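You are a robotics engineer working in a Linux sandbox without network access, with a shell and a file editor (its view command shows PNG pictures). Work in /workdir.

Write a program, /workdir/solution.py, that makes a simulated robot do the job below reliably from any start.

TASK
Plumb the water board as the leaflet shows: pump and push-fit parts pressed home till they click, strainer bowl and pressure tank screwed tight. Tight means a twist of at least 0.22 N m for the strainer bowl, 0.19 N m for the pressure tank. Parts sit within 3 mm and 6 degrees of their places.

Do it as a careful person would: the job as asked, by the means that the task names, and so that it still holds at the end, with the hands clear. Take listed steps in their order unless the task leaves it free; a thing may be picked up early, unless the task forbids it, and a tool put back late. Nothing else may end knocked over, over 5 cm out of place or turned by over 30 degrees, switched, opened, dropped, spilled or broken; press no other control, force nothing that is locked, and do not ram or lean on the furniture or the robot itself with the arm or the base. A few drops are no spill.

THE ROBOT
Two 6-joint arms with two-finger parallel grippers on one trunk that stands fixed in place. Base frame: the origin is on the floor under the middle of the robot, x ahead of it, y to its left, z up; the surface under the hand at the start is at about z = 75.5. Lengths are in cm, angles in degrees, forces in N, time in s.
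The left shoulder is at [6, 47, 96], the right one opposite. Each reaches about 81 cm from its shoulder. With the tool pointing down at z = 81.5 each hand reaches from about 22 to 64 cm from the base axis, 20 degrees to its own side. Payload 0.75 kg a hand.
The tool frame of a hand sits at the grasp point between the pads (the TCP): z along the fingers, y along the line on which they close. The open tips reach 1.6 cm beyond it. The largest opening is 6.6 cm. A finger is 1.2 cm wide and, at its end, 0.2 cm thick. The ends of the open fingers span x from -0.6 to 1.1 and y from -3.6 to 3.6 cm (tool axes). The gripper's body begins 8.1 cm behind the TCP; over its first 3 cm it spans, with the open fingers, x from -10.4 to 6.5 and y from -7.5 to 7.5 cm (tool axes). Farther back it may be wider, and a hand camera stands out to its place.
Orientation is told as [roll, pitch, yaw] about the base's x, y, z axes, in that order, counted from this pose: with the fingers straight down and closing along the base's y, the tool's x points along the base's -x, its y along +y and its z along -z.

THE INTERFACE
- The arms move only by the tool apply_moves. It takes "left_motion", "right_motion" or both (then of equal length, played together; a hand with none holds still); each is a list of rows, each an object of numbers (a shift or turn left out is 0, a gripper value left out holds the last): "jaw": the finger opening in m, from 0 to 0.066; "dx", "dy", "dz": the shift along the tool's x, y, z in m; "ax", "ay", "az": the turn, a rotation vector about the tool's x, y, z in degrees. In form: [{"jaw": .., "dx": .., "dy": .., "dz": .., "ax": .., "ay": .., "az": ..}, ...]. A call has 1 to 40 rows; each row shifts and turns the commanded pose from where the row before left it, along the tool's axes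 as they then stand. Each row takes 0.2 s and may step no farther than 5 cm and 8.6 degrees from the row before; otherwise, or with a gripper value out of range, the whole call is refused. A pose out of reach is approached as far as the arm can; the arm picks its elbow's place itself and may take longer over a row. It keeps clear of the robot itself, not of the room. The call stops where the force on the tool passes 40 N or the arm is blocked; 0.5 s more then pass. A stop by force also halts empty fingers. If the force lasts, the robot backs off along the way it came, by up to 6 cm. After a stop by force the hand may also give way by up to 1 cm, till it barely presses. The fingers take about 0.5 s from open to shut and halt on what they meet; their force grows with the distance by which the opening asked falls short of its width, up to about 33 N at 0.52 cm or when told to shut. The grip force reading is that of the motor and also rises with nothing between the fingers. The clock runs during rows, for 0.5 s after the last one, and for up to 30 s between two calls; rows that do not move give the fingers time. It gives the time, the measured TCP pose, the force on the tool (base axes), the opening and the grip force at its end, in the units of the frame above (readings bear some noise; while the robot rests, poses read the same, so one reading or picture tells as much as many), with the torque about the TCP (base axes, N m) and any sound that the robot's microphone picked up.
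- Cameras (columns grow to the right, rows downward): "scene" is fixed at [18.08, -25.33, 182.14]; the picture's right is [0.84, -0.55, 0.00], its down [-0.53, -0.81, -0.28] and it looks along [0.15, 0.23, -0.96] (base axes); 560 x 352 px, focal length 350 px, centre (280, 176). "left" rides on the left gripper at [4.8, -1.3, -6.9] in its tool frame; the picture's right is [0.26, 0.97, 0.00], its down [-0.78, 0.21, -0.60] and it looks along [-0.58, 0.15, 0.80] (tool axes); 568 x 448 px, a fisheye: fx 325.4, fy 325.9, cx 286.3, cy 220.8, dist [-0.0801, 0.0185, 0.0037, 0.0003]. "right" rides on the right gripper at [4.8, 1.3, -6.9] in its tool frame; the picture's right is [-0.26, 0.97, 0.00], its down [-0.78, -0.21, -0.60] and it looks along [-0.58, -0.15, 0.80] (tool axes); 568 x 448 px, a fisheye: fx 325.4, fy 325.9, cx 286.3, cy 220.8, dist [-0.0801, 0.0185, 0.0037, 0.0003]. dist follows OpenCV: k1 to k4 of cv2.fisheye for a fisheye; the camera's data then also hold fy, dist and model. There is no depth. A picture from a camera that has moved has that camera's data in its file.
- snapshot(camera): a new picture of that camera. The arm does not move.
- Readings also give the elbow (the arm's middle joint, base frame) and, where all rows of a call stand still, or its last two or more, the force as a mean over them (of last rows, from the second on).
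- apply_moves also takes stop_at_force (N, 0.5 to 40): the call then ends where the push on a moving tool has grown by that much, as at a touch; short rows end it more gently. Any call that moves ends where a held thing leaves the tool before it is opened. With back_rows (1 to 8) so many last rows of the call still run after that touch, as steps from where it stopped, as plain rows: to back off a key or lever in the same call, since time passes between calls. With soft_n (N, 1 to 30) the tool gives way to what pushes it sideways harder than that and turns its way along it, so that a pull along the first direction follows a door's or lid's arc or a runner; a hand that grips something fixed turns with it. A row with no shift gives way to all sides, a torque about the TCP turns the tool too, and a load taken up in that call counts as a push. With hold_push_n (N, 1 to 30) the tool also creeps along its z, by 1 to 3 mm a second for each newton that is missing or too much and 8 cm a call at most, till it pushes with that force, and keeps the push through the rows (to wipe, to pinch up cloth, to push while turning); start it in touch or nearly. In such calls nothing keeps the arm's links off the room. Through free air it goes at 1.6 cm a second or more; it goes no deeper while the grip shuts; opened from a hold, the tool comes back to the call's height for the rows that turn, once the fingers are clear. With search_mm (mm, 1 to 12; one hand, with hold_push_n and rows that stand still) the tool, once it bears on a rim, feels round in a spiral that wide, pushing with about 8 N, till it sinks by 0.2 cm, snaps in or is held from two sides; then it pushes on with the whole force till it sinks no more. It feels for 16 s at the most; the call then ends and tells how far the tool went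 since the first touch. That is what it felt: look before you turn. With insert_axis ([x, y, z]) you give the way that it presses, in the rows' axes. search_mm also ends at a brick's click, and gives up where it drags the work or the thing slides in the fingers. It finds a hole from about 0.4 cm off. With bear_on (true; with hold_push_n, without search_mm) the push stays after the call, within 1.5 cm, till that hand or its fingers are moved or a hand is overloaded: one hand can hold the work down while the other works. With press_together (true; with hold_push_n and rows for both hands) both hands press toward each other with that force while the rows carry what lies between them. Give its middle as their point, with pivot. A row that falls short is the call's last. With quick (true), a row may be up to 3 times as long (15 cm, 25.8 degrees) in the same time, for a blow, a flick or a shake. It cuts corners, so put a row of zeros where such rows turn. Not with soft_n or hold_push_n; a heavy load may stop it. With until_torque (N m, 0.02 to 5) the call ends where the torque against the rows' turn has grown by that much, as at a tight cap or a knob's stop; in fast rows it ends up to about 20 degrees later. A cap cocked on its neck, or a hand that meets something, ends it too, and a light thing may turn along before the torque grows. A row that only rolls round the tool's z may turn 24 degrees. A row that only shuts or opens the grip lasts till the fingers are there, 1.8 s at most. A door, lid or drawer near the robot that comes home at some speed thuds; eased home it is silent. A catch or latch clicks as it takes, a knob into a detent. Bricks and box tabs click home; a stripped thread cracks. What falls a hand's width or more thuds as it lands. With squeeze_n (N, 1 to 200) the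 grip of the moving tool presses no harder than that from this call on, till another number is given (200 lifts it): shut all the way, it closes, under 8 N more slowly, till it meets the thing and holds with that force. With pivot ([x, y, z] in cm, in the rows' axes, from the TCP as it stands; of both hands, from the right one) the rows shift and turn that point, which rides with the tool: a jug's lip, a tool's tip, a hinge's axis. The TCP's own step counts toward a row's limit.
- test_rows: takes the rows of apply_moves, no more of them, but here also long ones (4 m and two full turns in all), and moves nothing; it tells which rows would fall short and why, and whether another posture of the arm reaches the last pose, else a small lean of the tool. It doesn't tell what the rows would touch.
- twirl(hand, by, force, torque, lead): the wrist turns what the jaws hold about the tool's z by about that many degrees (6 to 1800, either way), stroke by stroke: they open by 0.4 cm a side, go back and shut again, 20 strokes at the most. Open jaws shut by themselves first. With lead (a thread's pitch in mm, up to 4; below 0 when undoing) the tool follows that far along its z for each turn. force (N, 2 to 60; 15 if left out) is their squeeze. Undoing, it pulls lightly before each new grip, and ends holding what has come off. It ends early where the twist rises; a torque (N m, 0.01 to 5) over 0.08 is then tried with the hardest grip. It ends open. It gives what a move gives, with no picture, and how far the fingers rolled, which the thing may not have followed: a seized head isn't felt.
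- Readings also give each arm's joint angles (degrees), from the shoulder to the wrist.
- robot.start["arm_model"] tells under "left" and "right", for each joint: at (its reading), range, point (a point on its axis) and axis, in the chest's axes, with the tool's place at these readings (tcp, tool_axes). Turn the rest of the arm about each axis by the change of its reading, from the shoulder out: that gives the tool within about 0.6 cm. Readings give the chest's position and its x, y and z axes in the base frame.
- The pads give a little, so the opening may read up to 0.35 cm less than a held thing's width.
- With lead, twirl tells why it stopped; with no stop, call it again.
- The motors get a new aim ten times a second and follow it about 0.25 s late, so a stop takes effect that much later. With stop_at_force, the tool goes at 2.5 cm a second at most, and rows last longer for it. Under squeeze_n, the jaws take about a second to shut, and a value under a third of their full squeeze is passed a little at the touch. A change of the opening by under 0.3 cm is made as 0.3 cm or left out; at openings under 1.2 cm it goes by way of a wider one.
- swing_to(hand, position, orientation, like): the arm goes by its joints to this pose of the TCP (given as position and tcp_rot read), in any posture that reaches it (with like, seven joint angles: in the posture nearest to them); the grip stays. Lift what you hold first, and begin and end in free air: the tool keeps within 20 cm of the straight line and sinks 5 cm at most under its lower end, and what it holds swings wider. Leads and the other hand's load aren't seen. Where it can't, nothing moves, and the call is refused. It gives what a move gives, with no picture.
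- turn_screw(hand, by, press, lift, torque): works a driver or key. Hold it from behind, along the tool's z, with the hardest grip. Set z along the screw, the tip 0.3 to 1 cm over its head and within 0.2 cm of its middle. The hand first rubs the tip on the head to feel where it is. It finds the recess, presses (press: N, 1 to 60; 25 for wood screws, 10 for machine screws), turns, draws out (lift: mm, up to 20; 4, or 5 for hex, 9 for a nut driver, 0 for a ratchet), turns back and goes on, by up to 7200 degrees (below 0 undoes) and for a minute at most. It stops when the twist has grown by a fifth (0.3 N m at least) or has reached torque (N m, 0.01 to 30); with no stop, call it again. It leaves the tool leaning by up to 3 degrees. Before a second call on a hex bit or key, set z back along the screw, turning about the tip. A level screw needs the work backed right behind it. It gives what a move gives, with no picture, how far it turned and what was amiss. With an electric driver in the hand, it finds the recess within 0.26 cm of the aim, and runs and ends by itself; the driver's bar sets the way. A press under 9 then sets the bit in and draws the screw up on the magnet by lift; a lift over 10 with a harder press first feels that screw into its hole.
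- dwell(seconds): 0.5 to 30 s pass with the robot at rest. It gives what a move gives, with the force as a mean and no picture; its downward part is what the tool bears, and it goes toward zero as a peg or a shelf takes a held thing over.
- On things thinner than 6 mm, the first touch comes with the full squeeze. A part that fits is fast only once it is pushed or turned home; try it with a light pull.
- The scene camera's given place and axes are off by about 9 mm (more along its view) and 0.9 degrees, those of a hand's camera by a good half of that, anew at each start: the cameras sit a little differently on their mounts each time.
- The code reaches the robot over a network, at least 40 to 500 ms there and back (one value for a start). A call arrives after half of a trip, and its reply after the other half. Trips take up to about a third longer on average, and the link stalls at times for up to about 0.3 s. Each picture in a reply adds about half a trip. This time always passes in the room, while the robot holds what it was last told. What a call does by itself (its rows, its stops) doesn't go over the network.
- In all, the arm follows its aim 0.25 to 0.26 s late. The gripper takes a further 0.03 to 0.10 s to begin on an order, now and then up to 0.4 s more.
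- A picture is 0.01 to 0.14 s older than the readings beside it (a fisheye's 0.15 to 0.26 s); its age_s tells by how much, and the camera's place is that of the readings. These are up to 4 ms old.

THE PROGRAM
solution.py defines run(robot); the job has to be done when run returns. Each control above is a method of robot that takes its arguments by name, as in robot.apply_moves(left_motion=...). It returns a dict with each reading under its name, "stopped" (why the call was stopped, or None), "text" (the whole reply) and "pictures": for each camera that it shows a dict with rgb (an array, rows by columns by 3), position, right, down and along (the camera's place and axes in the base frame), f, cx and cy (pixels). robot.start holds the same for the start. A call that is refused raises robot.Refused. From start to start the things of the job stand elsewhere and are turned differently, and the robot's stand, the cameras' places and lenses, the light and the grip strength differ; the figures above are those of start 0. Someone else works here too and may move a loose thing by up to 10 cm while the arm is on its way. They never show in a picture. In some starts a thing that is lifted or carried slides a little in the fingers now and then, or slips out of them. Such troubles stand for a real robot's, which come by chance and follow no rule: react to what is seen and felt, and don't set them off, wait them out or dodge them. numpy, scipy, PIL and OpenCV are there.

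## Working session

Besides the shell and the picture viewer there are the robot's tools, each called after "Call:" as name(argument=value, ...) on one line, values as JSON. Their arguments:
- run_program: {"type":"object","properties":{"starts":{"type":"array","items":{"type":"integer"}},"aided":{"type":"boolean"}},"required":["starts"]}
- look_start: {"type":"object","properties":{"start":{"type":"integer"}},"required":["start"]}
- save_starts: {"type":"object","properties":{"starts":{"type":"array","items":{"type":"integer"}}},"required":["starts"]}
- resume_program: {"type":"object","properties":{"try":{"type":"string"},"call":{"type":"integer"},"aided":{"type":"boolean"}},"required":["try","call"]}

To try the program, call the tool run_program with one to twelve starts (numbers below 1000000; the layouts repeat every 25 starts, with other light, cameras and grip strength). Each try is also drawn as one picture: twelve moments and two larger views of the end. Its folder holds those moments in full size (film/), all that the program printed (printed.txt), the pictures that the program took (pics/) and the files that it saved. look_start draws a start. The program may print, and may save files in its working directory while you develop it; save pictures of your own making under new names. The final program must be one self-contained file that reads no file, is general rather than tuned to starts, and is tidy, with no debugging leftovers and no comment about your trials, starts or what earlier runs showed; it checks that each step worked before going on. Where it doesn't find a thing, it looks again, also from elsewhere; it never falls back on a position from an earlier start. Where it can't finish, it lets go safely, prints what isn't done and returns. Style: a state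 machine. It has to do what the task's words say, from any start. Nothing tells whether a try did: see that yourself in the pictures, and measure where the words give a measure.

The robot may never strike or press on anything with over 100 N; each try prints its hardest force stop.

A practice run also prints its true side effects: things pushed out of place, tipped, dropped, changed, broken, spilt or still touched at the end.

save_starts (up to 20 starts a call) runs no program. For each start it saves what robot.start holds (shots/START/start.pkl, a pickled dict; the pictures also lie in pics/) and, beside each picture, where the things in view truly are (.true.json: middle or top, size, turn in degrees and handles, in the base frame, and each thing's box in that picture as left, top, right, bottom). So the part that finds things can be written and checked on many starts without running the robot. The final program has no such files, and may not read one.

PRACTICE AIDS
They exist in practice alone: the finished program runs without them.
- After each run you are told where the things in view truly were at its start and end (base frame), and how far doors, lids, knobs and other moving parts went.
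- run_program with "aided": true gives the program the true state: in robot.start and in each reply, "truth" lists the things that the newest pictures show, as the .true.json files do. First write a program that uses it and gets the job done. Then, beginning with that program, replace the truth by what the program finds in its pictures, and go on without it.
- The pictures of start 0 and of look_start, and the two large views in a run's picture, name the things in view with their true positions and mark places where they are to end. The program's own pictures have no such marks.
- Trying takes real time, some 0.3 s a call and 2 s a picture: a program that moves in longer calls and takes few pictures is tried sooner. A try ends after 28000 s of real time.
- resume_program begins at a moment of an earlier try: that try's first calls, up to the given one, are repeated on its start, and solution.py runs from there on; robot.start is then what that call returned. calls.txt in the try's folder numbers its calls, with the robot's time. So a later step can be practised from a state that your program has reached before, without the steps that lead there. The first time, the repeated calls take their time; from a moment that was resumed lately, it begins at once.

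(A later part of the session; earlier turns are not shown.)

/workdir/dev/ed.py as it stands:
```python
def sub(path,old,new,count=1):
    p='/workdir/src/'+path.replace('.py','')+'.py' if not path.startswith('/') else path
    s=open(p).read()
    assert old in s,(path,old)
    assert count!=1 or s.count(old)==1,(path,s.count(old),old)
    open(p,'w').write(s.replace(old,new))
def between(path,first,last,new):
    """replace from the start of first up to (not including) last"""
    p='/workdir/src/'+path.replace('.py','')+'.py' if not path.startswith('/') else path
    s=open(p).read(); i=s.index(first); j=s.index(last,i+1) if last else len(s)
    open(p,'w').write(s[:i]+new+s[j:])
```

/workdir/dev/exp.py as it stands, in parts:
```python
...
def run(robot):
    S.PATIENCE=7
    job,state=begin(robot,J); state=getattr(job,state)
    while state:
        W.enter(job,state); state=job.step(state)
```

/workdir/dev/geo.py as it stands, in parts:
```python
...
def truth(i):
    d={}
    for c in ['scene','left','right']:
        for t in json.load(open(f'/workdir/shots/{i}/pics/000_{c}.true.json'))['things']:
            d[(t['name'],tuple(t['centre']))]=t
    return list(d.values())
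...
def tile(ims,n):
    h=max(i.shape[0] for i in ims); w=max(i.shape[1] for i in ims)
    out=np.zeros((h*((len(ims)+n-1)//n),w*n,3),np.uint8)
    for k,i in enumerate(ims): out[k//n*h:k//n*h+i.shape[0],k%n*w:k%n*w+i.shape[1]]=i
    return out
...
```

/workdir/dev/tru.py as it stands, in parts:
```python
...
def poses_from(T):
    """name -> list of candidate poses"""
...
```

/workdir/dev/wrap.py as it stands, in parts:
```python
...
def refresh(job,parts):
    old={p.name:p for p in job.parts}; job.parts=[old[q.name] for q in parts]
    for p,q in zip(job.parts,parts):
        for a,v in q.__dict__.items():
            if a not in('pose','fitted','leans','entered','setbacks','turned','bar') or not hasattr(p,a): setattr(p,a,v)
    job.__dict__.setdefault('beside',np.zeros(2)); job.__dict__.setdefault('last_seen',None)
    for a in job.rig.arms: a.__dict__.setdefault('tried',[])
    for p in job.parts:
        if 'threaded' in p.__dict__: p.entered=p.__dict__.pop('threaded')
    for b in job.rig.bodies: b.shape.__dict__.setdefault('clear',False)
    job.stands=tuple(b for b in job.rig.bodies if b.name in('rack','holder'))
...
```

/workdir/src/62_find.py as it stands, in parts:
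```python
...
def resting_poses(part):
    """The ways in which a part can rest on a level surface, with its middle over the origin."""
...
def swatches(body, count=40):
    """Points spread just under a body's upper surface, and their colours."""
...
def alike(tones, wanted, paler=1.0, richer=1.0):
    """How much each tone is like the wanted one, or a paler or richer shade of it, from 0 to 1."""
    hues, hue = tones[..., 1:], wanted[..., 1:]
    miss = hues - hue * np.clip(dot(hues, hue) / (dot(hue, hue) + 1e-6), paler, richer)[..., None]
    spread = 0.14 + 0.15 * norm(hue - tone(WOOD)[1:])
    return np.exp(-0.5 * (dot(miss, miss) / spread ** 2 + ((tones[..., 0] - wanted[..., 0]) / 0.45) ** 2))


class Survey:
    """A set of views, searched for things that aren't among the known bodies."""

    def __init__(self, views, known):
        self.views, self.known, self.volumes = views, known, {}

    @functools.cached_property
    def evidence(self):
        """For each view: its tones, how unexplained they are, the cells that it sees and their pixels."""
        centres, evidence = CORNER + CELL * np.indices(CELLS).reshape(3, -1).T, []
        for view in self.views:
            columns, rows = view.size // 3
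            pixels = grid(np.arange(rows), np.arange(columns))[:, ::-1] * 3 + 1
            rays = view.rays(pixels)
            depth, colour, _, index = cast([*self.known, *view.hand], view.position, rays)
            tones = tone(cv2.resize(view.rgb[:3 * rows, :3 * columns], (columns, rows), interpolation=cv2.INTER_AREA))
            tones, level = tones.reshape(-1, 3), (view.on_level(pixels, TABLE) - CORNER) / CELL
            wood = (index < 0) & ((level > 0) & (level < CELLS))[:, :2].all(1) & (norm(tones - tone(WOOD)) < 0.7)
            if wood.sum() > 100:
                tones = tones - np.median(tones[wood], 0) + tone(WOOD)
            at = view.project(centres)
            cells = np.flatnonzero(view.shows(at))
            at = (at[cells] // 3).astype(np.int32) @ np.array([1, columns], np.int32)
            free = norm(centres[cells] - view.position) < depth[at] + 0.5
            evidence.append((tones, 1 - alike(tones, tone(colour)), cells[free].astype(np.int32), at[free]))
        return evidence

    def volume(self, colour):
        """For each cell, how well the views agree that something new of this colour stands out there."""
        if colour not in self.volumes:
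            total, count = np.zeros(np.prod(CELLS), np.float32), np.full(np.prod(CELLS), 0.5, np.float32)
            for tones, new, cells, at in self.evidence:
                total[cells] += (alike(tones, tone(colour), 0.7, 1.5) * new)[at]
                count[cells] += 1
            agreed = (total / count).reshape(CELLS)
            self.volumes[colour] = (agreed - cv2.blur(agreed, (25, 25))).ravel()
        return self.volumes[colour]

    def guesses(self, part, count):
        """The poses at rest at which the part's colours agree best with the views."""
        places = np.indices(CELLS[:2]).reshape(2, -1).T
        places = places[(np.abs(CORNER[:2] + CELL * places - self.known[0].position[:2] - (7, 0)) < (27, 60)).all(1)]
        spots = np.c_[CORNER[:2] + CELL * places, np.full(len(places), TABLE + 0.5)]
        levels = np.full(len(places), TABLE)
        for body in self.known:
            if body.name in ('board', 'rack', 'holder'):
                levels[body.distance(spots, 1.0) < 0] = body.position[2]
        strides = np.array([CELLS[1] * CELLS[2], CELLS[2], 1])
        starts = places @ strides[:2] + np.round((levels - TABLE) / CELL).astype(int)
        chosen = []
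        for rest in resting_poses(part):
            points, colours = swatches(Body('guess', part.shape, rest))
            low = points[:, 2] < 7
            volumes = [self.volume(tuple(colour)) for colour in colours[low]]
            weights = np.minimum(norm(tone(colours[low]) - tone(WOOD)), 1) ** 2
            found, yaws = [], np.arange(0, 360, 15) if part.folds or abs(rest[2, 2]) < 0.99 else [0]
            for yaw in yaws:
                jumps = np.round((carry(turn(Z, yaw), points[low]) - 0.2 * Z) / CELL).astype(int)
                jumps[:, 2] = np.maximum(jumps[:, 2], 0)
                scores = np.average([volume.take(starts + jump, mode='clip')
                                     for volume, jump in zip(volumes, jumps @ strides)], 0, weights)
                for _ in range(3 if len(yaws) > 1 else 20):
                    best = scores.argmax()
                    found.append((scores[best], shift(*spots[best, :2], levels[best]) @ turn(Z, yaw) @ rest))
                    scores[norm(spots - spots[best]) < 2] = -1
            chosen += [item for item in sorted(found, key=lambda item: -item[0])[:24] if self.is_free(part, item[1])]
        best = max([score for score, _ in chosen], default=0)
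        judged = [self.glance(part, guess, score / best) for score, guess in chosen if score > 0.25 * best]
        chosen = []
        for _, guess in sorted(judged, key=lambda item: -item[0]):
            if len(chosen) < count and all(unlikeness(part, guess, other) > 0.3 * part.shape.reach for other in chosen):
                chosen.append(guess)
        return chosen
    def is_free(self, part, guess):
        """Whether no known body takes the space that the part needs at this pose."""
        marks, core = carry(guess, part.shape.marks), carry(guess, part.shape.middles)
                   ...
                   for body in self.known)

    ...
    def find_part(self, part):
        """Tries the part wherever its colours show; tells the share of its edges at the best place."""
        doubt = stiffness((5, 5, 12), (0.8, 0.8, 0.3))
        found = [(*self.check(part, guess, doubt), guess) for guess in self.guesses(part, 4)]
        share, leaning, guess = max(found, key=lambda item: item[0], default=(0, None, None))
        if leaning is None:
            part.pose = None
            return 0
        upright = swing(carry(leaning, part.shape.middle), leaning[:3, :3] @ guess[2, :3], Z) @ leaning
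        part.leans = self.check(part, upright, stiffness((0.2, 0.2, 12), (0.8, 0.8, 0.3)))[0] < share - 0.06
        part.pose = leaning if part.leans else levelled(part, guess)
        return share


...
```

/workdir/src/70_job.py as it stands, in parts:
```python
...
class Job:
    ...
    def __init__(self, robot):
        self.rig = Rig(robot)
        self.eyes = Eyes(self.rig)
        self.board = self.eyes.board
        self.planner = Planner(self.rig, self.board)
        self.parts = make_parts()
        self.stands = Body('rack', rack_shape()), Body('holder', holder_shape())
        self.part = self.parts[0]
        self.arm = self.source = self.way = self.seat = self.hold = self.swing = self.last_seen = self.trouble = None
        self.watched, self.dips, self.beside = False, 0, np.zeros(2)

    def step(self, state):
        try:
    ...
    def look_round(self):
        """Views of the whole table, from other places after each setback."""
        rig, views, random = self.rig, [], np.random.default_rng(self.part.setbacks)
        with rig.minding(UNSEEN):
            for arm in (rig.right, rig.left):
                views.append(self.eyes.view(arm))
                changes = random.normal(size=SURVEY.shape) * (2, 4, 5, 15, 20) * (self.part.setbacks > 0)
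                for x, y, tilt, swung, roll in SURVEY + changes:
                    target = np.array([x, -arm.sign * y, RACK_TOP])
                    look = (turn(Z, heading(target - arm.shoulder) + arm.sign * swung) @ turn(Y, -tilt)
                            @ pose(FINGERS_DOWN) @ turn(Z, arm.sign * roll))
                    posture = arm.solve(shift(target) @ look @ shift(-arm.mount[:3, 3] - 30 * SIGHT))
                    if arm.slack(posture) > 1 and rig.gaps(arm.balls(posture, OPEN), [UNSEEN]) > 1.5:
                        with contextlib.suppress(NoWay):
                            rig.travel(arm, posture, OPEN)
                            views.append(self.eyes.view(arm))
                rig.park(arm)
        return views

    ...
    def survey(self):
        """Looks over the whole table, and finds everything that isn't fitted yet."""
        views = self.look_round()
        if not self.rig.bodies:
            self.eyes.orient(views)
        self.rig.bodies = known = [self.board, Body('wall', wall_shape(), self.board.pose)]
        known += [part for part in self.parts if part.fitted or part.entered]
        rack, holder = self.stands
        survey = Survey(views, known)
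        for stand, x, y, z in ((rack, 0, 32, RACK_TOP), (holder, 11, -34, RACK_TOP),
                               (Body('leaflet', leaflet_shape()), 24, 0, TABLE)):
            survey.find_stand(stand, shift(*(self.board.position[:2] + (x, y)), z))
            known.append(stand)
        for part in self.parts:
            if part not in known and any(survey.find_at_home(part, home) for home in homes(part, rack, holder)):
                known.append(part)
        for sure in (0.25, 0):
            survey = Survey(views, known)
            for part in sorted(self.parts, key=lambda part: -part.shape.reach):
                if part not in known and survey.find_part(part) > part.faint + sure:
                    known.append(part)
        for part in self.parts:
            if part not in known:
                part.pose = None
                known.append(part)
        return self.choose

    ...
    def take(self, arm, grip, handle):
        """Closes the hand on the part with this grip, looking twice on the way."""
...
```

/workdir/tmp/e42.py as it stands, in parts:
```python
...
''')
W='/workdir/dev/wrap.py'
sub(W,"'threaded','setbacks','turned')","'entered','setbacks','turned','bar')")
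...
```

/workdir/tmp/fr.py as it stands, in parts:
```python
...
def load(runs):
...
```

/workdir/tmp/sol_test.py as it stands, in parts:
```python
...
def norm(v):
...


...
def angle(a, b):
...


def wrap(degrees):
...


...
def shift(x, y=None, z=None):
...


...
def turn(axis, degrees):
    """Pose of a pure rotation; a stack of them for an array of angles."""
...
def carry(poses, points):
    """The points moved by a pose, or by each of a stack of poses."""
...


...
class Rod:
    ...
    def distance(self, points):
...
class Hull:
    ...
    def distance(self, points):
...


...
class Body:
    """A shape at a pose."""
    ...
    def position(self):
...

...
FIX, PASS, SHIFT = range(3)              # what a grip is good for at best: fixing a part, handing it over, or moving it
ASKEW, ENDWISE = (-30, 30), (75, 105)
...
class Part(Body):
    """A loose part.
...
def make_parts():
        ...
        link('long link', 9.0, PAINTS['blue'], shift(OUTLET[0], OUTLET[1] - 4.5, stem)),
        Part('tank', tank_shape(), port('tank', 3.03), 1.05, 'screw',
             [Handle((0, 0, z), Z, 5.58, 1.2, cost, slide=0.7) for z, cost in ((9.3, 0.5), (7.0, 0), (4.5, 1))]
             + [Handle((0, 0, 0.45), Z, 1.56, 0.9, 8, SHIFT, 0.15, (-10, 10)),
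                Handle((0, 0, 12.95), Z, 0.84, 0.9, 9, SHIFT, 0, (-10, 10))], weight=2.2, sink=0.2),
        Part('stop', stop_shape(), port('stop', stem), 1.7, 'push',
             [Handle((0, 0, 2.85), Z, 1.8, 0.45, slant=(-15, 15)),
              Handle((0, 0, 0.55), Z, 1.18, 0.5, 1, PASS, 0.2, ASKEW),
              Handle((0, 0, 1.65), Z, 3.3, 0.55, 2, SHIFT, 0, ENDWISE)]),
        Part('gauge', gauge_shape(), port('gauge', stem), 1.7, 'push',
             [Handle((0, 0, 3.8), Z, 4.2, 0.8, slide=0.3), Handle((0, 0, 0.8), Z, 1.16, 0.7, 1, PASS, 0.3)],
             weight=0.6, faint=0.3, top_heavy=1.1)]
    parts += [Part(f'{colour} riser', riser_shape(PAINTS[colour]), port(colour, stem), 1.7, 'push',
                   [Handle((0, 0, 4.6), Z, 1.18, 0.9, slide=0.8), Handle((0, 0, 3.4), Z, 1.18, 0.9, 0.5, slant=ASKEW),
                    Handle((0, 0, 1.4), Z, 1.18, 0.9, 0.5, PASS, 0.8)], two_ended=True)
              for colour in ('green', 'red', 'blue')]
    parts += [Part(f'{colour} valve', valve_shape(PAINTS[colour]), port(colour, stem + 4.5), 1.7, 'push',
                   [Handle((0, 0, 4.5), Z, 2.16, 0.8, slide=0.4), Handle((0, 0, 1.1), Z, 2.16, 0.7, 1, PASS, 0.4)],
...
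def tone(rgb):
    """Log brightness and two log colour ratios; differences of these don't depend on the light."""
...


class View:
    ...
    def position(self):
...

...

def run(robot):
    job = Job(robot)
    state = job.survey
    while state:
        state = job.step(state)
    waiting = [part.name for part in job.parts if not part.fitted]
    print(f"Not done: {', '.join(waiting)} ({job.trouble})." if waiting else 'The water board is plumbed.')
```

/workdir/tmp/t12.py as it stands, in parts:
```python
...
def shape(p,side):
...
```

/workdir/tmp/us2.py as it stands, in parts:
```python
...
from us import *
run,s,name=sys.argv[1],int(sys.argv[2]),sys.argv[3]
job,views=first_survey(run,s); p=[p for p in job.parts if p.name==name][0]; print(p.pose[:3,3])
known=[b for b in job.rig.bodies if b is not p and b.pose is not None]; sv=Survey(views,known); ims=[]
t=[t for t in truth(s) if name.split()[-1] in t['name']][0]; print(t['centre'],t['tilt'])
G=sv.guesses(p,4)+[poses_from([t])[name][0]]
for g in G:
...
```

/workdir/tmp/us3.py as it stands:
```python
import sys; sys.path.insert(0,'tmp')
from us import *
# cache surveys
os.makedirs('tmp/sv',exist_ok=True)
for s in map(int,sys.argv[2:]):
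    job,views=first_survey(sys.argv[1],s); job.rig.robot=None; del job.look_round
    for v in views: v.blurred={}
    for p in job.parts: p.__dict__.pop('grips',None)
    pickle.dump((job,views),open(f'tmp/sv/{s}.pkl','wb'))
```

View /workdir/tmp/a.png

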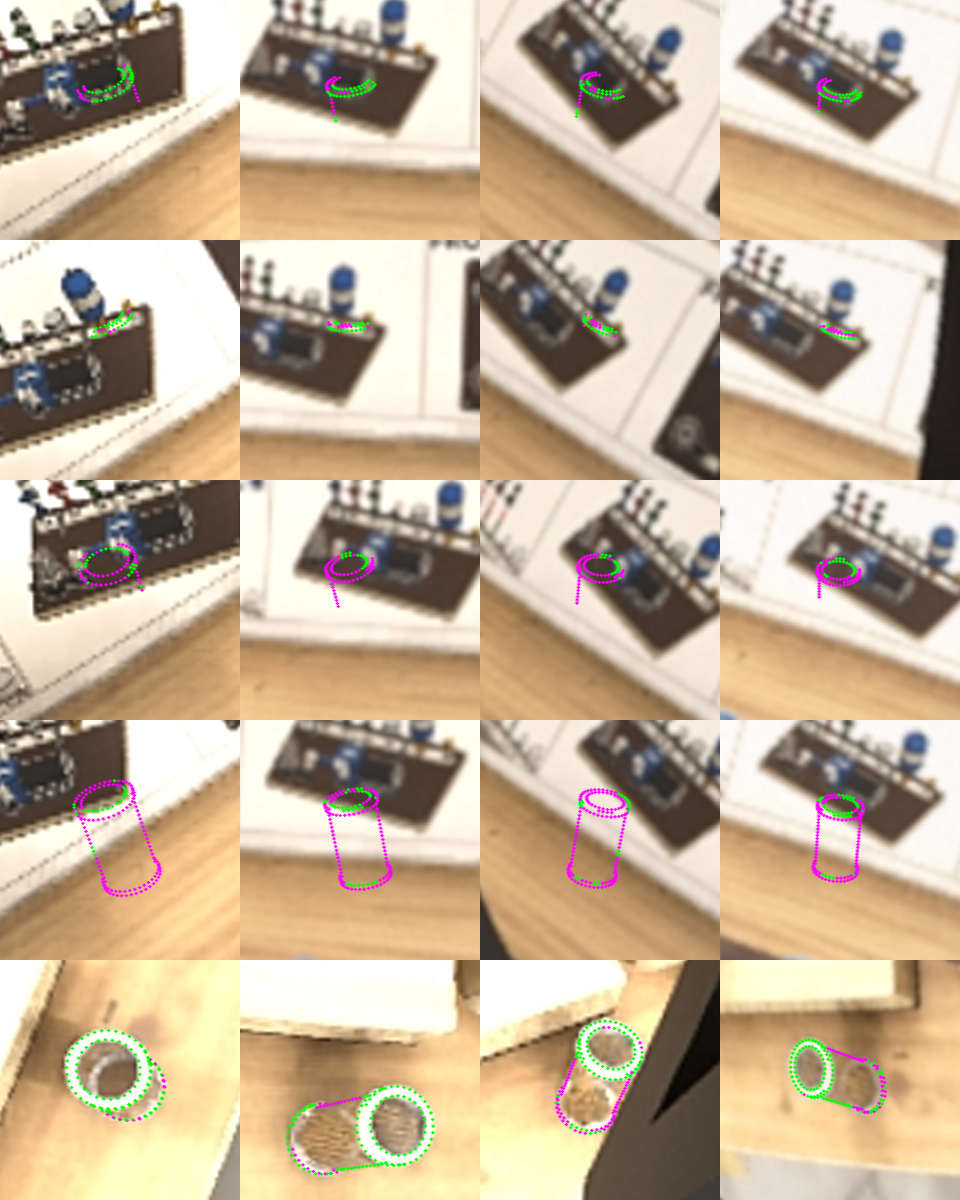

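```bash
cd /workdir && python3 - <<'E'
import sys; sys.path.insert(0,'dev')
from ed import *
between('62_find','    def guesses(self, part, count):','        strides = np.array(','''    @functools.cached_property
    def floor(self):
        """The columns of cells in which a loose thing may rest, and the point on which it rests in each."""
        places = np.indices(CELLS[:2]).reshape(2, -1).T
        spots = np.c_[CORNER[:2] + CELL * places, np.full(len(places), TABLE)]
        free = (np.abs(spots - self.known[0].position - (7, 0, 0)) < (27, 60, 9)).all(1)
        for body in self.known:
            if body.name in ('board', 'rack', 'holder'):
                spots[body.distance(spots + 0.5 * Z, 1.0) < 0, 2] = body.position[2]
            elif body.name in ('leaflet', 'wall'):
                free &= body.distance(spots + Z, 1.0) > 0.7
        return places[free], spots[free]

    def guesses(self, part, count):
        """The poses at rest at which the part's colours agree best with the views."""
        places, spots = self.floor
''')
sub('62_find',"np.round((levels - TABLE) / CELL)","np.round((spots[:, 2] - TABLE) / CELL)")
sub('62_find',"shift(*spots[best, :2], levels[best])","shift(spots[best])")
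sub('62_find',"scores[norm(spots - spots[best]) < 2] = -1","scores[norm(places - places[best]) < 2 / CELL] = -1")
sub('62_find',"""        share, leaning, guess = max(found, key=lambda item: item[0], default=(0, None, None))
""","""        found = [item for item in found if self.is_free(part, item[1])]
        share, leaning, guess = max(found, key=lambda item: item[0], default=(0, None, None))
""")
E
cat > tmp/us4.py <<'E'
import sys; sys.path.insert(0,'tmp')
from us import *
for s in map(int,sys.argv[1:]):
    job,views=pickle.load(open(f'tmp/sv/{s}.pkl','rb')); job.look_round=lambda:views; t=time.process_time()
    old={p.name:p.pose for p in job.parts}; job.survey()
    print(s,[(p.name,None if p.pose is None else round(norm(p.middle-carry(old[p.name],p.shape.middle)),1)) for p in job.parts if p.pose is None or norm(p.middle-carry(old[p.name],p.shape.middle))>.2],f'{time.process_time()-t:.0f}s',flush=True)
E
(python3 tmp/us4.py 200 201 202 203 204 205 > tmp/us1.txt 2>&1 &) ; python3 tmp/us4.py 206 207 208 209 210 211 > tmp/us2.txt 2>&1; sleep 10; cat tmp/us1.txt tmp/us2.txt
```

```text
200 [] 20s
201 [] 22s
202 [('screen', None)] 27s
203 [] 20s
204 [] 21s
205 [] 23s
206 [] 25s
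207 [] 22s
208 [] 19s
209 [] 28s
210 [] 23s
211 [] 22s
```

```bash
cd /workdir && cat > tmp/us5.py <<'E'
import sys; sys.path.insert(0,'tmp')
from us import *
ims=[]
for s in map(int,sys.argv[1:]):
    job,views=pickle.load(open(f'tmp/sv/{s}.pkl','rb')); p=job.parts[2]
    known=[b for b in job.rig.bodies if b is not p and b.pose is not None]; sv=Survey(views,known)
    t=[t for t in truth(s) if 'screen' in t['name']]
    if not t: continue
    t=t[0]; places,spots=sv.floor; strides=np.array([CELLS[1]*CELLS[2],CELLS[2],1]); starts=places@strides[:2]+np.round((spots[:,2]-TABLE)/CELL).astype(int)
    rest=resting_poses(p)[0]; points,colours=swatches(Body('g',p.shape,rest)); w=np.minimum(norm(tone(colours)-tone(WOOD)),1)**2
    jumps=np.round((points-.2*Z)/CELL).astype(int); jumps[:,2]=np.maximum(jumps[:,2],0)
    sc=np.average([sv.volume(tuple(c)).take(starts+j,mode='clip') for c,j in zip(colours,jumps@strides)],0,w)
    im=np.zeros(CELLS[:2]); im[places[:,0],places[:,1]]=sc; im=np.clip(128+im*600,0,255).astype(np.uint8); im=cv2.cvtColor(cv2.resize(im,None,fx=2,fy=2),cv2.COLOR_GRAY2BGR)
    c=(np.array(t['centre'][:2])-CORNER[:2])/CELL*2; cv2.circle(im,(int(c[1]),int(c[0])),12,(0,0,255),1); ims.append(im)
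    near=norm(spots[:,:2]-t['centre'][:2])<1.3; v=sc[near].max(); best=sc.max(); k=0
    while sc.max()>v: b=sc.argmax(); sc[norm(spots-spots[b])<2]=-1; k+=1
    print(s,t['centre'],'true',round(v,3),'best',round(best,3),'rank',k,flush=True)
print({tuple(c):round(x,2) for c,x in zip(colours.tolist(),w)},np.unique(colours,axis=0,return_counts=True)[1])
cv2.imwrite('tmp/a.png',tile(ims,3))
E
python3 tmp/us5.py 200 201 202 203 204 205 206 207 208 209 210 211
```

```text
200 [46.2, 22.2, 76.0] true 0.294 best 0.294 rank 0
201 [61.6, 47.6, 76.0] true 0.329 best 0.329 rank 0
202 [35.5, 21.0, 76.0] true 0.107 best 0.195 rank 32
203 [66.3, 6.9, 76.0] true 0.27 best 0.27 rank 0
204 [64.5, 4.2, 76.0] true 0.275 best 0.275 rank 0
205 [64.5, 12.2, 76.0] true 0.27 best 0.27 rank 0
206 [27.5, 59.1, 76.0] true 0.313 best 0.313 rank 0
207 [56.4, 32.8, 76.0] true 0.37 best 0.37 rank 0
208 [65.4, 12.4, 76.0] true 0.324 best 0.324 rank 0
209 [30.8, 14.9, 76.0] true 0.168 best 0.191 rank 2
210 [76.9, 31.7, 76.0] true 0.336 best 0.336 rank 0
211 [36.2, 21.0, 76.0] true 0.302 best 0.302 rank 0
{(110.0, 90.0, 68.0): np.float32(0.26), (125.0, 100.0, 72.0): np.float32(0.16), (222.0, 212.0, 196.0): np.float32(0.54), (160.0, 140.0, 115.0): np.float32(0.18)} [12 18  2  8]
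```

View /workdir/tmp/a.png

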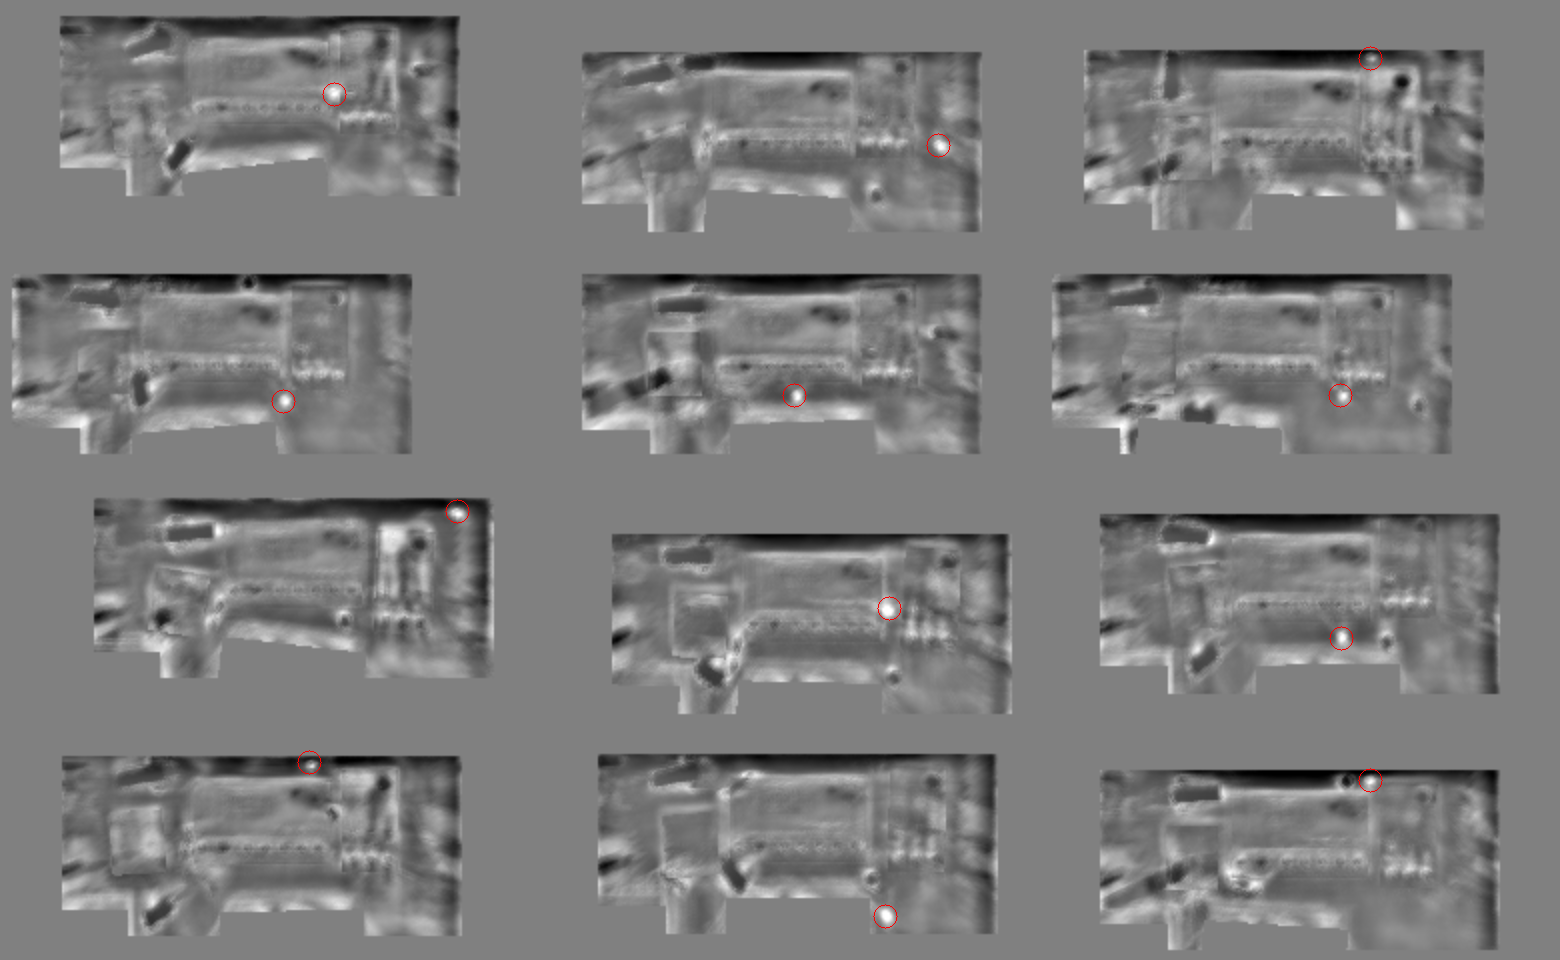

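Call:
save_starts(starts=[100,101,102,103,104,105,106,107,108,109,111,123])

```text
shots/100: start.pkl, pics/000_scene.true.json, pics/000_right.true.json, pics/000_left.true.json
shots/101: start.pkl, pics/000_scene.true.json, pics/000_right.true.json, pics/000_left.true.json
shots/102: start.pkl, pics/000_scene.true.json, pics/000_right.true.json, pics/000_left.true.json
shots/103: start.pkl, pics/000_scene.true.json, pics/000_right.true.json, pics/000_left.true.json
shots/104: start.pkl, pics/000_scene.true.json, pics/000_right.true.json, pics/000_left.true.json
shots/105: start.pkl, pics/000_scene.true.json, pics/000_right.true.json, pics/000_left.true.json
shots/106: start.pkl, pics/000_scene.true.json, pics/000_right.true.json, pics/000_left.true.json
shots/107: start.pkl, pics/000_scene.true.json, pics/000_right.true.json, pics/000_left.true.json
shots/108: start.pkl, pics/000_scene.true.json, pics/000_right.true.json, pics/000_left.true.json
shots/109: start.pkl, pics/000_scene.true.json, pics/000_right.true.json, pics/000_left.true.json
shots/111: start.pkl, pics/000_scene.true.json, pics/000_right.true.json, pics/000_left.true.json
shots/123: start.pkl, pics/000_scene.true.json, pics/000_right.true.json, pics/000_left.true.json
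```

```bash
cd /workdir && for d in runs/041_start* runs/040_start* runs/039_start*; do echo -n "$(basename $d):$(head -c 5 $d/log.txt | tr -d ' ') "; done
```

```text
041_start10:0 041_start12:0 041_start13:0 041_start14:0 041_start15:0 041_start16:0 041_start17:0 041_start18:0 041_start19:0 041_start20:0 041_start21:0 041_start22:0 040_start0:0 040_start1:0 040_start11:0 040_start2:0 040_start24:0 040_start3:0 040_start4:0 040_start5:0 040_start6:0 040_start7:0 040_start8:0 040_start9:0 039_start12:1000 039_start14:1000 039_start15:1000 039_start17:1000 039_start22:1000 
```

```bash
cd /workdir && ( (python3 tmp/us3.py 042 100 101 102 103 104 105 106 107 108 109 111 123; python3 tmp/us3.py 040 0 1 11 2 24 3) > tmp/us1.txt 2>&1 & (python3 tmp/us3.py 041 10 12 13 14 15 16 17 18 19 20 21 22;  python3 tmp/us3.py 040 4 5 6 7 8 9) > tmp/us2.txt 2>&1; wait ); cat tmp/us1.txt tmp/us2.txt | tail; ls tmp/sv | wc -l
```

```text
Still running in the background as job /tmp/bash_jobs.1000/a049b2083e30 (pid 15261).
```

```bash
cd /workdir && cat /tmp/bash_jobs.1000/a049b2083e30/stdout; cat > tmp/us6.py <<'E'
import sys; sys.path.insert(0,'tmp')
from us import *
def bg(kind,a):
    if kind=='mean': return cv2.blur(a,(25,25))
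    if kind=='open': return cv2.morphologyEx(a,cv2.MORPH_OPEN,np.ones((13,13),np.uint8))
    if kind=='sopen': return cv2.morphologyEx(cv2.blur(a,(5,5)),cv2.MORPH_OPEN,np.ones((13,13),np.uint8))
    if kind=='m13': return cv2.blur(a,(13,13))
    if kind=='m9': return cv2.blur(a,(9,9))
KINDS=['mean','open','sopen','m13','m9']
for s in map(int,sys.argv[1:]):
    job,views=pickle.load(open(f'tmp/sv/{s}.pkl','rb')); out=[]; T=truth(s); PT=poses_from(T)
    for p in [q for q in job.parts if q.name in('screen','stop','gauge')]:
        known=[b for b in job.rig.bodies if b is not p and b.pose is not None]; sv=Survey(views,known)
        t=[t for t in T if (p.name if p.name!='stop' else 'blank') in t['name']]
        if not t: continue
        t=t[0]; places,spots=sv.floor; strides=np.array([CELLS[1]*CELLS[2],CELLS[2],1]); starts=places@strides[:2]+np.round((spots[:,2]-TABLE)/CELL).astype(int)
        rest=min(resting_poses(p),key=lambda r:abs(angle(r[:3,2],Z)-t['tilt'])); points,colours=swatches(Body('g',p.shape,rest)); w=np.minimum(norm(tone(colours)-tone(WOOD)),1)**2
        A={}
        for c in set(map(tuple,colours)):
            total, count = np.zeros(np.prod(CELLS), np.float32), np.full(np.prod(CELLS), 0.5, np.float32)
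            for tones, new, cells, at in sv.evidence: total[cells] += (alike(tones, tone(c), 0.7, 1.5) * new)[at]; count[cells] += 1
            A[c]=(total/count).reshape(CELLS)
        r=[]
        for kind in KINDS:
            V={c:(a-bg(kind,a)).ravel() for c,a in A.items()}; sc=-9
            for yaw in (range(0,360,30) if t['tilt']>20 else [0]):
                jumps=np.round((carry(turn(Z,yaw),points)-.2*Z)/CELL).astype(int); jumps[:,2]=np.maximum(jumps[:,2],0)
                sc=np.maximum(sc,np.average([V[tuple(c)].take(starts+j,mode='clip') for c,j in zip(colours,jumps@strides)],0,w))
            d=norm(spots[:,:2]-t['centre'][:2]); v=sc[d<1.6].max(); other=sc[d>4].max(); k=0
            while sc.max()>v and k<99: b=sc.argmax(); sc[norm(spots-spots[b])<2]=-1; k+=1
            r.append((k,round(float(v/other),2)))
        print(s,p.name,json.dumps(r),flush=True)
E
L=($(ls tmp/sv | sed 's/.pkl//')); (python3 tmp/us6.py ${L[@]:0:24} > tmp/us1.txt 2>&1 & python3 tmp/us6.py ${L[@]:24} > tmp/us2.txt 2>&1; wait); cat tmp/us1.txt tmp/us2.txt | python3 -c "
import sys,json,numpy as np
D={}
for l in sys.stdin:
    s,n,r=l.split(' ',2); r=json.loads(r); D.setdefault(n,[]).append(r)
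    if max(x[0] for x in r)>1: print(s,n,r)
for n,v in D.items():
    v=np.array(v); print(n,len(v),'mean rank',v[...,0].mean(0).round(2),'ratio p10',np.percentile(v[...,1],10,axis=0).round(2),'med',np.median(v[...,1],0))"
```

```text
48
105 screen [[1, 0.97], [6, 0.82], [4, 0.89], [0, 1.2], [0, 1.35]]
202 screen [[32, 0.55], [4, 0.89], [1, 0.99], [0, 1.33], [0, 1.65]]
209 screen [[2, 0.88], [0, 1.25], [0, 1.23], [0, 1.24], [0, 1.54]]
21 screen [[8, 0.75], [8, 0.82], [18, 0.69], [49, 0.41], [82, 0.32]]
5 screen [[1, 0.99], [5, 0.81], [2, 0.89], [0, 1.18], [0, 1.1]]
screen 48 mean rank [0.92 0.52 0.54 1.02 1.71] ratio p10 [1.04 0.9  1.03 1.21 1.24] med [1.35  1.26  1.345 1.455 1.515]
stop 48 mean rank [0.   0.   0.   0.02 0.02] ratio p10 [2.31 2.15 2.22 2.49 2.44] med [2.82  2.495 2.6   3.21  3.19 ]
gauge 48 mean rank [0.02 0.02 0.02 0.   0.  ] ratio p10 [2.21 1.94 2.17 2.54 2.5 ] med [3.095 2.575 2.83  3.56  3.515]
```

```bash
cd /workdir && python3 tmp/us2.py 041 21 screen; grep -m3 -n "TROUBLE" runs/041_start21/log.txt; grep -A6 "== pick screen" runs/041_start21/log.txt | cut -c1-220 | head -12
```

```text
[ 71.08 -19.28  74.  ]
[70.8, -19.1, 76.0] 0
[ 72.16 -57.84  75.2 ] 90.0 -> [ 73.89 -56.64  74.98] 0.52 17 0.4 True
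[ 70.8 -19.2  74. ] 0.0 -> [ 70.85 -19.3   76.02] 0.8 82 0.76 True
[ 72.78 -58.16  75.2 ] 90.0 -> [ 74.68 -56.35  74.96] 0.45 25 0.37 False
[ 73.47 -57.76  75.2 ] 90.0 -> [ 74.65 -55.98  75.07] 0.48 27 0.4 False
[ 70.8 -19.1  74. ] 0.0 -> [ 70.85 -19.3   76.02] 0.8 82 0.76 True
549: 545 TROUBLE the left arm fell short 
647: 641 TROUBLE the seat is out of reach as the green riser is held 
 138 == pick screen t=223.30 cpu=36.73 real=10:59:17
 138 take right handle=Handle(middle=(0, 0, 3.2), axis=array([0., 0., 1.]), diameter=2.3, bite=0.7, cost=0, use=0, slide=0.4, slant=(-4, 4), play=1.4, radius=0, rise=0) at=[71.08 -19.28 76.03] tilt=0.03
 141 spot share=0.62 n=37 step=[0.07 0.30 -2.36 0.27 0.17 -0.22] pic=43 err=[0.56 -0.01 -0.22] tilt 0.3/0
 143 spot share=0.57 n=41 step=[0.27 -0.06 -5.81 -0.23 -0.06 0.17] pic=44 err=[0.33 -0.08 -0.05] tilt 0.4/0
 143 settle miss=[0.36 0.02 -0.37] tilt=0.40 strain=[-0.01 1.97 -1.53 -0.19 0.99 0.41] trim=[0.06 -0.05 0.06 0.08 -0.09 -0.09]
 144 settle miss=[0.13 -0.05 0.00] tilt=0.63 strain=[-0.22 1.45 -0.44 0.29 0.17 0.01] trim=[0.03 -0.01 0.00 0.17 -0.13 -0.02]
 145 creep mark=1.76 miss=[0.26 0.02 -0.08] F=[-20.40 -7.90 4.60] lag=0.60
```

View /workdir/tmp/a.png

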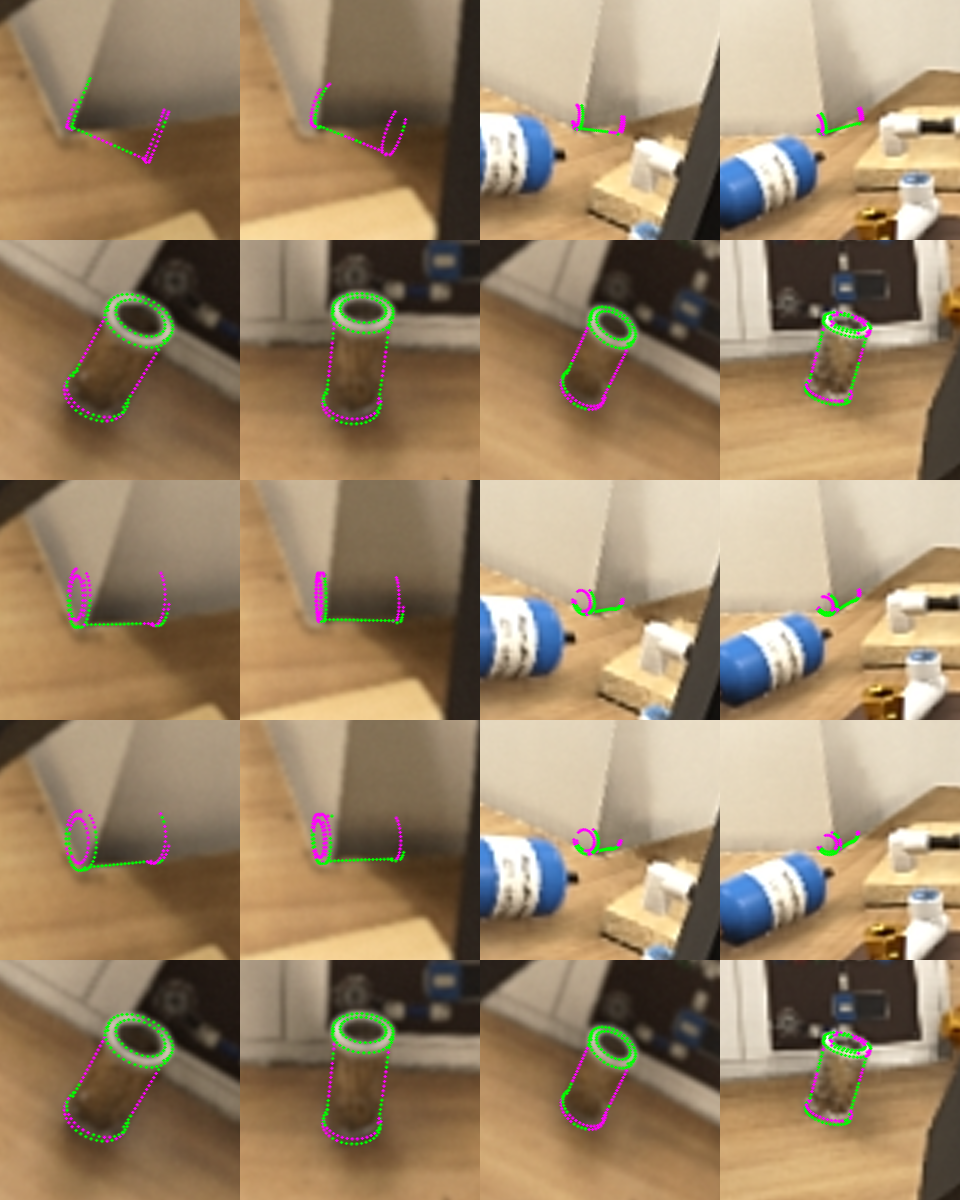

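```bash
cd /workdir && python3 - <<'E'
import sys; sys.path.insert(0,'dev')
from ed import *
sub('62_find','''    """A set of views, searched for things that aren't among the known bodies."""

    def __init__(self, views, known):
        self.views, self.known, self.volumes = views, known, {}
''','''    """A set of views, searched for things that aren't among the known bodies.

    A thing has to stand out from surroundings that are span cells wide.
    """

    def __init__(self, views, known, span=25):
        self.views, self.known, self.span, self.volumes = views, known, span, {}
''')
sub('62_find',"cv2.blur(agreed, (25, 25))","cv2.blur(agreed, (self.span, self.span))")
sub('70_job',"""        for sure in (0.25, 0):
            survey = Survey(views, known)
""","""        for sure, span in ((0.25, 25), (0.25, 11), (0, 25)):
            survey = Survey(views, known, span)
""")
sub('70_job',"""        for part in self.parts:
            if part not in known:
                part.pose = None
                known.append(part)
        return self.choose
""","""        missing = [part for part in self.parts if part not in known]
        for part in missing:
            part.pose = None
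        known += missing
        return self.survey if missing and self.rounds < 2 else self.choose
""")
sub('70_job','''        """Views of the whole table, from other places after each setback."""
        rig, views, random = self.rig, [], np.random.default_rng(self.part.setbacks)
''','''        """Views of the whole table, from other places each time."""
        rig, views, random = self.rig, [], np.random.default_rng(self.rounds)
        self.rounds += 1
''')
sub('70_job',"* (self.part.setbacks > 0)","* (self.rounds > 1)")
sub('70_job',"self.watched, self.dips, self.beside = False, 0, np.zeros(2)\n\n    def step","self.rounds, self.watched, self.dips, self.beside = 0, False, 0, np.zeros(2)\n\n    def step")
E
sed -i 's/job.look_round=lambda:views;/job.look_round=lambda:views; job.rounds=1;/' tmp/us4.py
L=($(ls tmp/sv | sed 's/.pkl//')); (timeout 570 python3 tmp/us4.py ${L[@]:0:20} > tmp/us1.txt 2>&1 & timeout 570 python3 tmp/us4.py ${L[@]:20:20} > tmp/us2.txt 2>&1; wait); cat tmp/us1.txt tmp/us2.txt | tr '\n' ';'
```

```text
0 [] 22s;1 [] 17s;10 [] 36s;100 [] 21s;101 [] 23s;102 [] 22s;103 [] 23s;104 [] 22s;105 [('stop', None)] 34s;106 [] 29s;107 [] 22s;108 [] 27s;109 [] 21s;11 [] 25s;111 [] 20s;12 [] 20s;123 [] 21s;13 [] 22s;14 [] 33s;15 [] 22s;16 [] 17s;17 [] 27s;18 [] 22s;19 [] 23s;2 [] 32s;20 [] 23s;200 [] 21s;201 [] 23s;202 [('screen', np.float64(46.8))] 35s;203 [] 21s;204 [] 22s;205 [] 21s;206 [] 26s;207 [] 19s;208 [] 18s;209 [] 30s;21 [] 20s;210 [] 23s;211 [] 22s;22 [] 23s;
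```

```bash
cd /workdir && sed -i 's/; print(p.pose\[:3,3\])//' tmp/us2.py && sed -i "s/if name.split()\[-1\] in t\['name'\]\]/if name.split()[-1].replace('stop','blank') in t['name']]/; s/+\[poses_from(\[t\])\[name\]\[0\]\]/[:2]+poses_from([t])[name]/" tmp/us2.py && python3 tmp/us2.py 042 105 stop
```

```text
[33.8, 4.2, 74.9] 90
[32.16  4.8  74.9 ] 90.0 -> [34.19  4.53 74.81] 0.45 29 0.38 True
[32.95  3.35 74.9 ] 90.0 -> [34.21  4.66 74.69] 0.43 31 0.37 True
[35.17  5.12 74.9 ] 90.0 -> [33.49  4.36 74.97] 0.41 33 0.35 True
[34.72  2.83 74.9 ] 90.0 -> [34.7   3.76 74.02] 0.31 18 0.24 True
[32.88  5.57 74.9 ] 90.0 -> [34.17  4.4  74.23] 0.29 22 0.24 True
[32.43  3.28 74.9 ] 90.0 -> [34.25  4.6  74.73] 0.41 29 0.35 True
```

View /workdir/tmp/a.png

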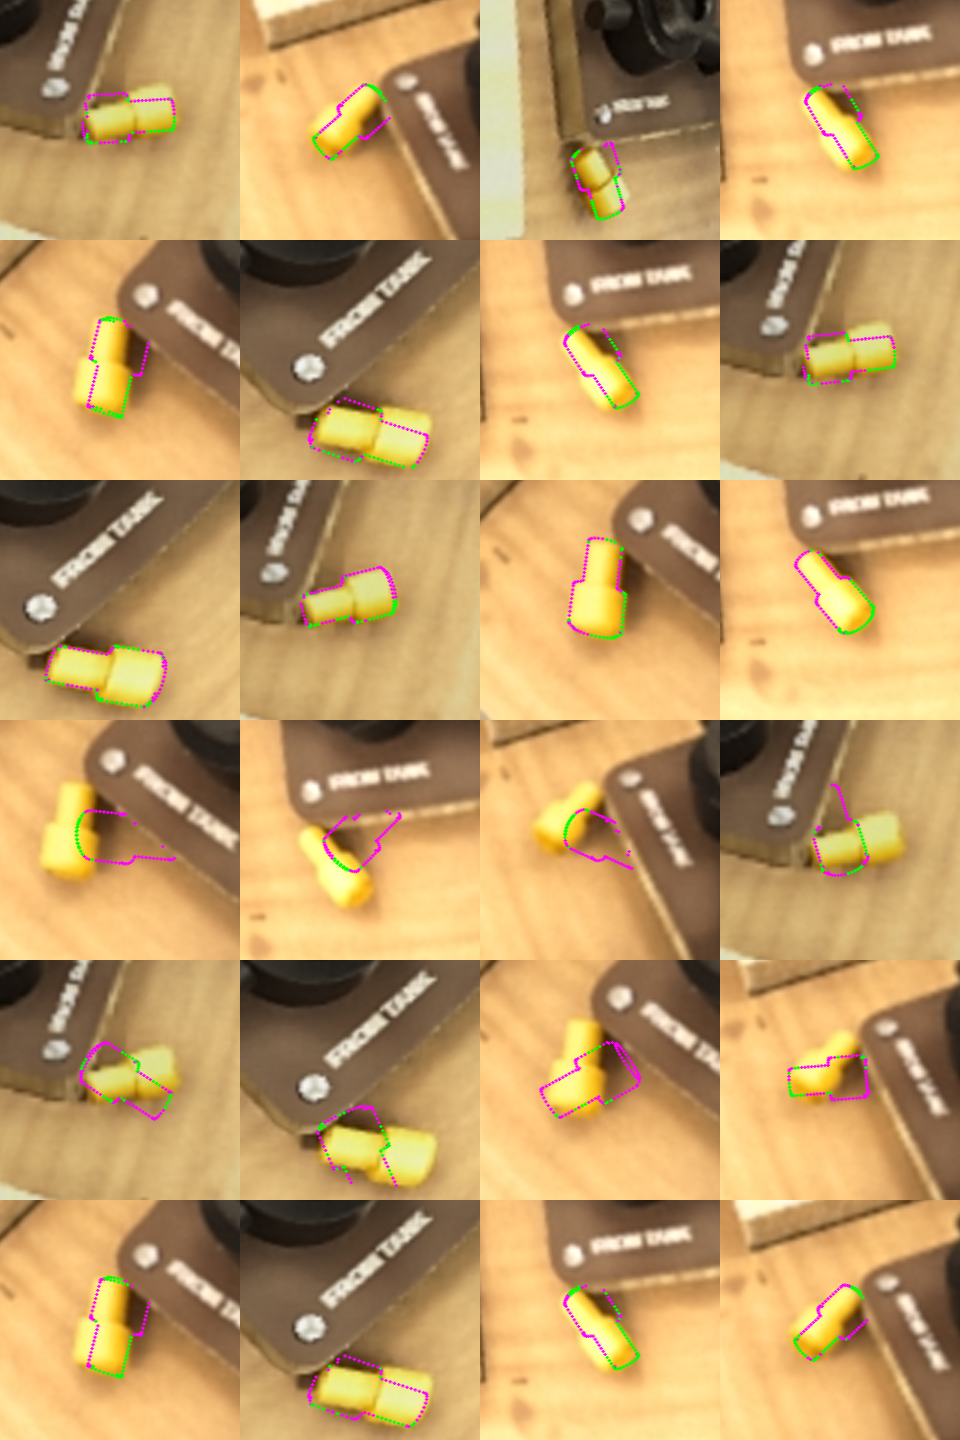

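```bash
cd /workdir && python3 - <<'E'
import sys; sys.path.insert(0,'dev')
from ed import *
sub('35_jobs',"2, SHIFT, 0, ENDWISE)]),\n        Part('gauge'","2, SHIFT, 0, ENDWISE)], faint=0.33),\n        Part('gauge'")
sub('/workdir/dev/wrap.py',"job.__dict__.setdefault('beside',np.zeros(2));","job.__dict__.setdefault('beside',np.zeros(2)); job.__dict__.setdefault('rounds',2);")
sub('/workdir/dev/exp_full.py',"    S.PATIENCE=7\n","")
sub('/workdir/dev/exp_full.py',"def run(robot):\n","S.print=lambda *a:None\ndef run(robot):\n")
E
cp dev/exp_full.py dev/exp.py; printf "import sys; sys.path.insert(0,'/workdir/dev')\nfrom exp import run\n" > solution.py; python3 dev/build.py tmp/sol_test.py; python3 -c "import solution"; cat tmp/tr.py
```

```text
unused edges {'eye'}
never used: []
2747 lines; longest 120
import sys,glob,re,collections
run=sys.argv[1]; only=sys.argv[2] if len(sys.argv)>2 else ''; excl=sys.argv[3].split(',') if len(sys.argv)>3 else []
for d in sorted(glob.glob(f'runs/{run}_start*'),key=lambda d:int(d.split('start')[1])):
    st=''; out=[]
    try: L=open(d+'/log.txt').read().split('\n')
    except Exception: continue
    for l in L:
        m=re.match(r' *(\d+) == (\w+) (.*?) t=',l)
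        if m: st=(m[3],m[2])
        m=re.match(r' *(\d+) (TROUBLE|CRASH) (.*)',l)
        if m and only in st[0] and st[0] not in excl:
            t=m[3].replace('the ','').replace(st[0],'').replace('  ',' ').strip()[:70]
            if out and out[-1][1:3]==[st,t]: out[-1][3]+=1
            else: out.append([m[1],st,t,1])
    print(d.split('start')[1]+':',' | '.join(f"{n} {s[0]}/{s[1]}: {t}"+(f' x{c}' if c>1 else '') for n,s,t,c in out))
```

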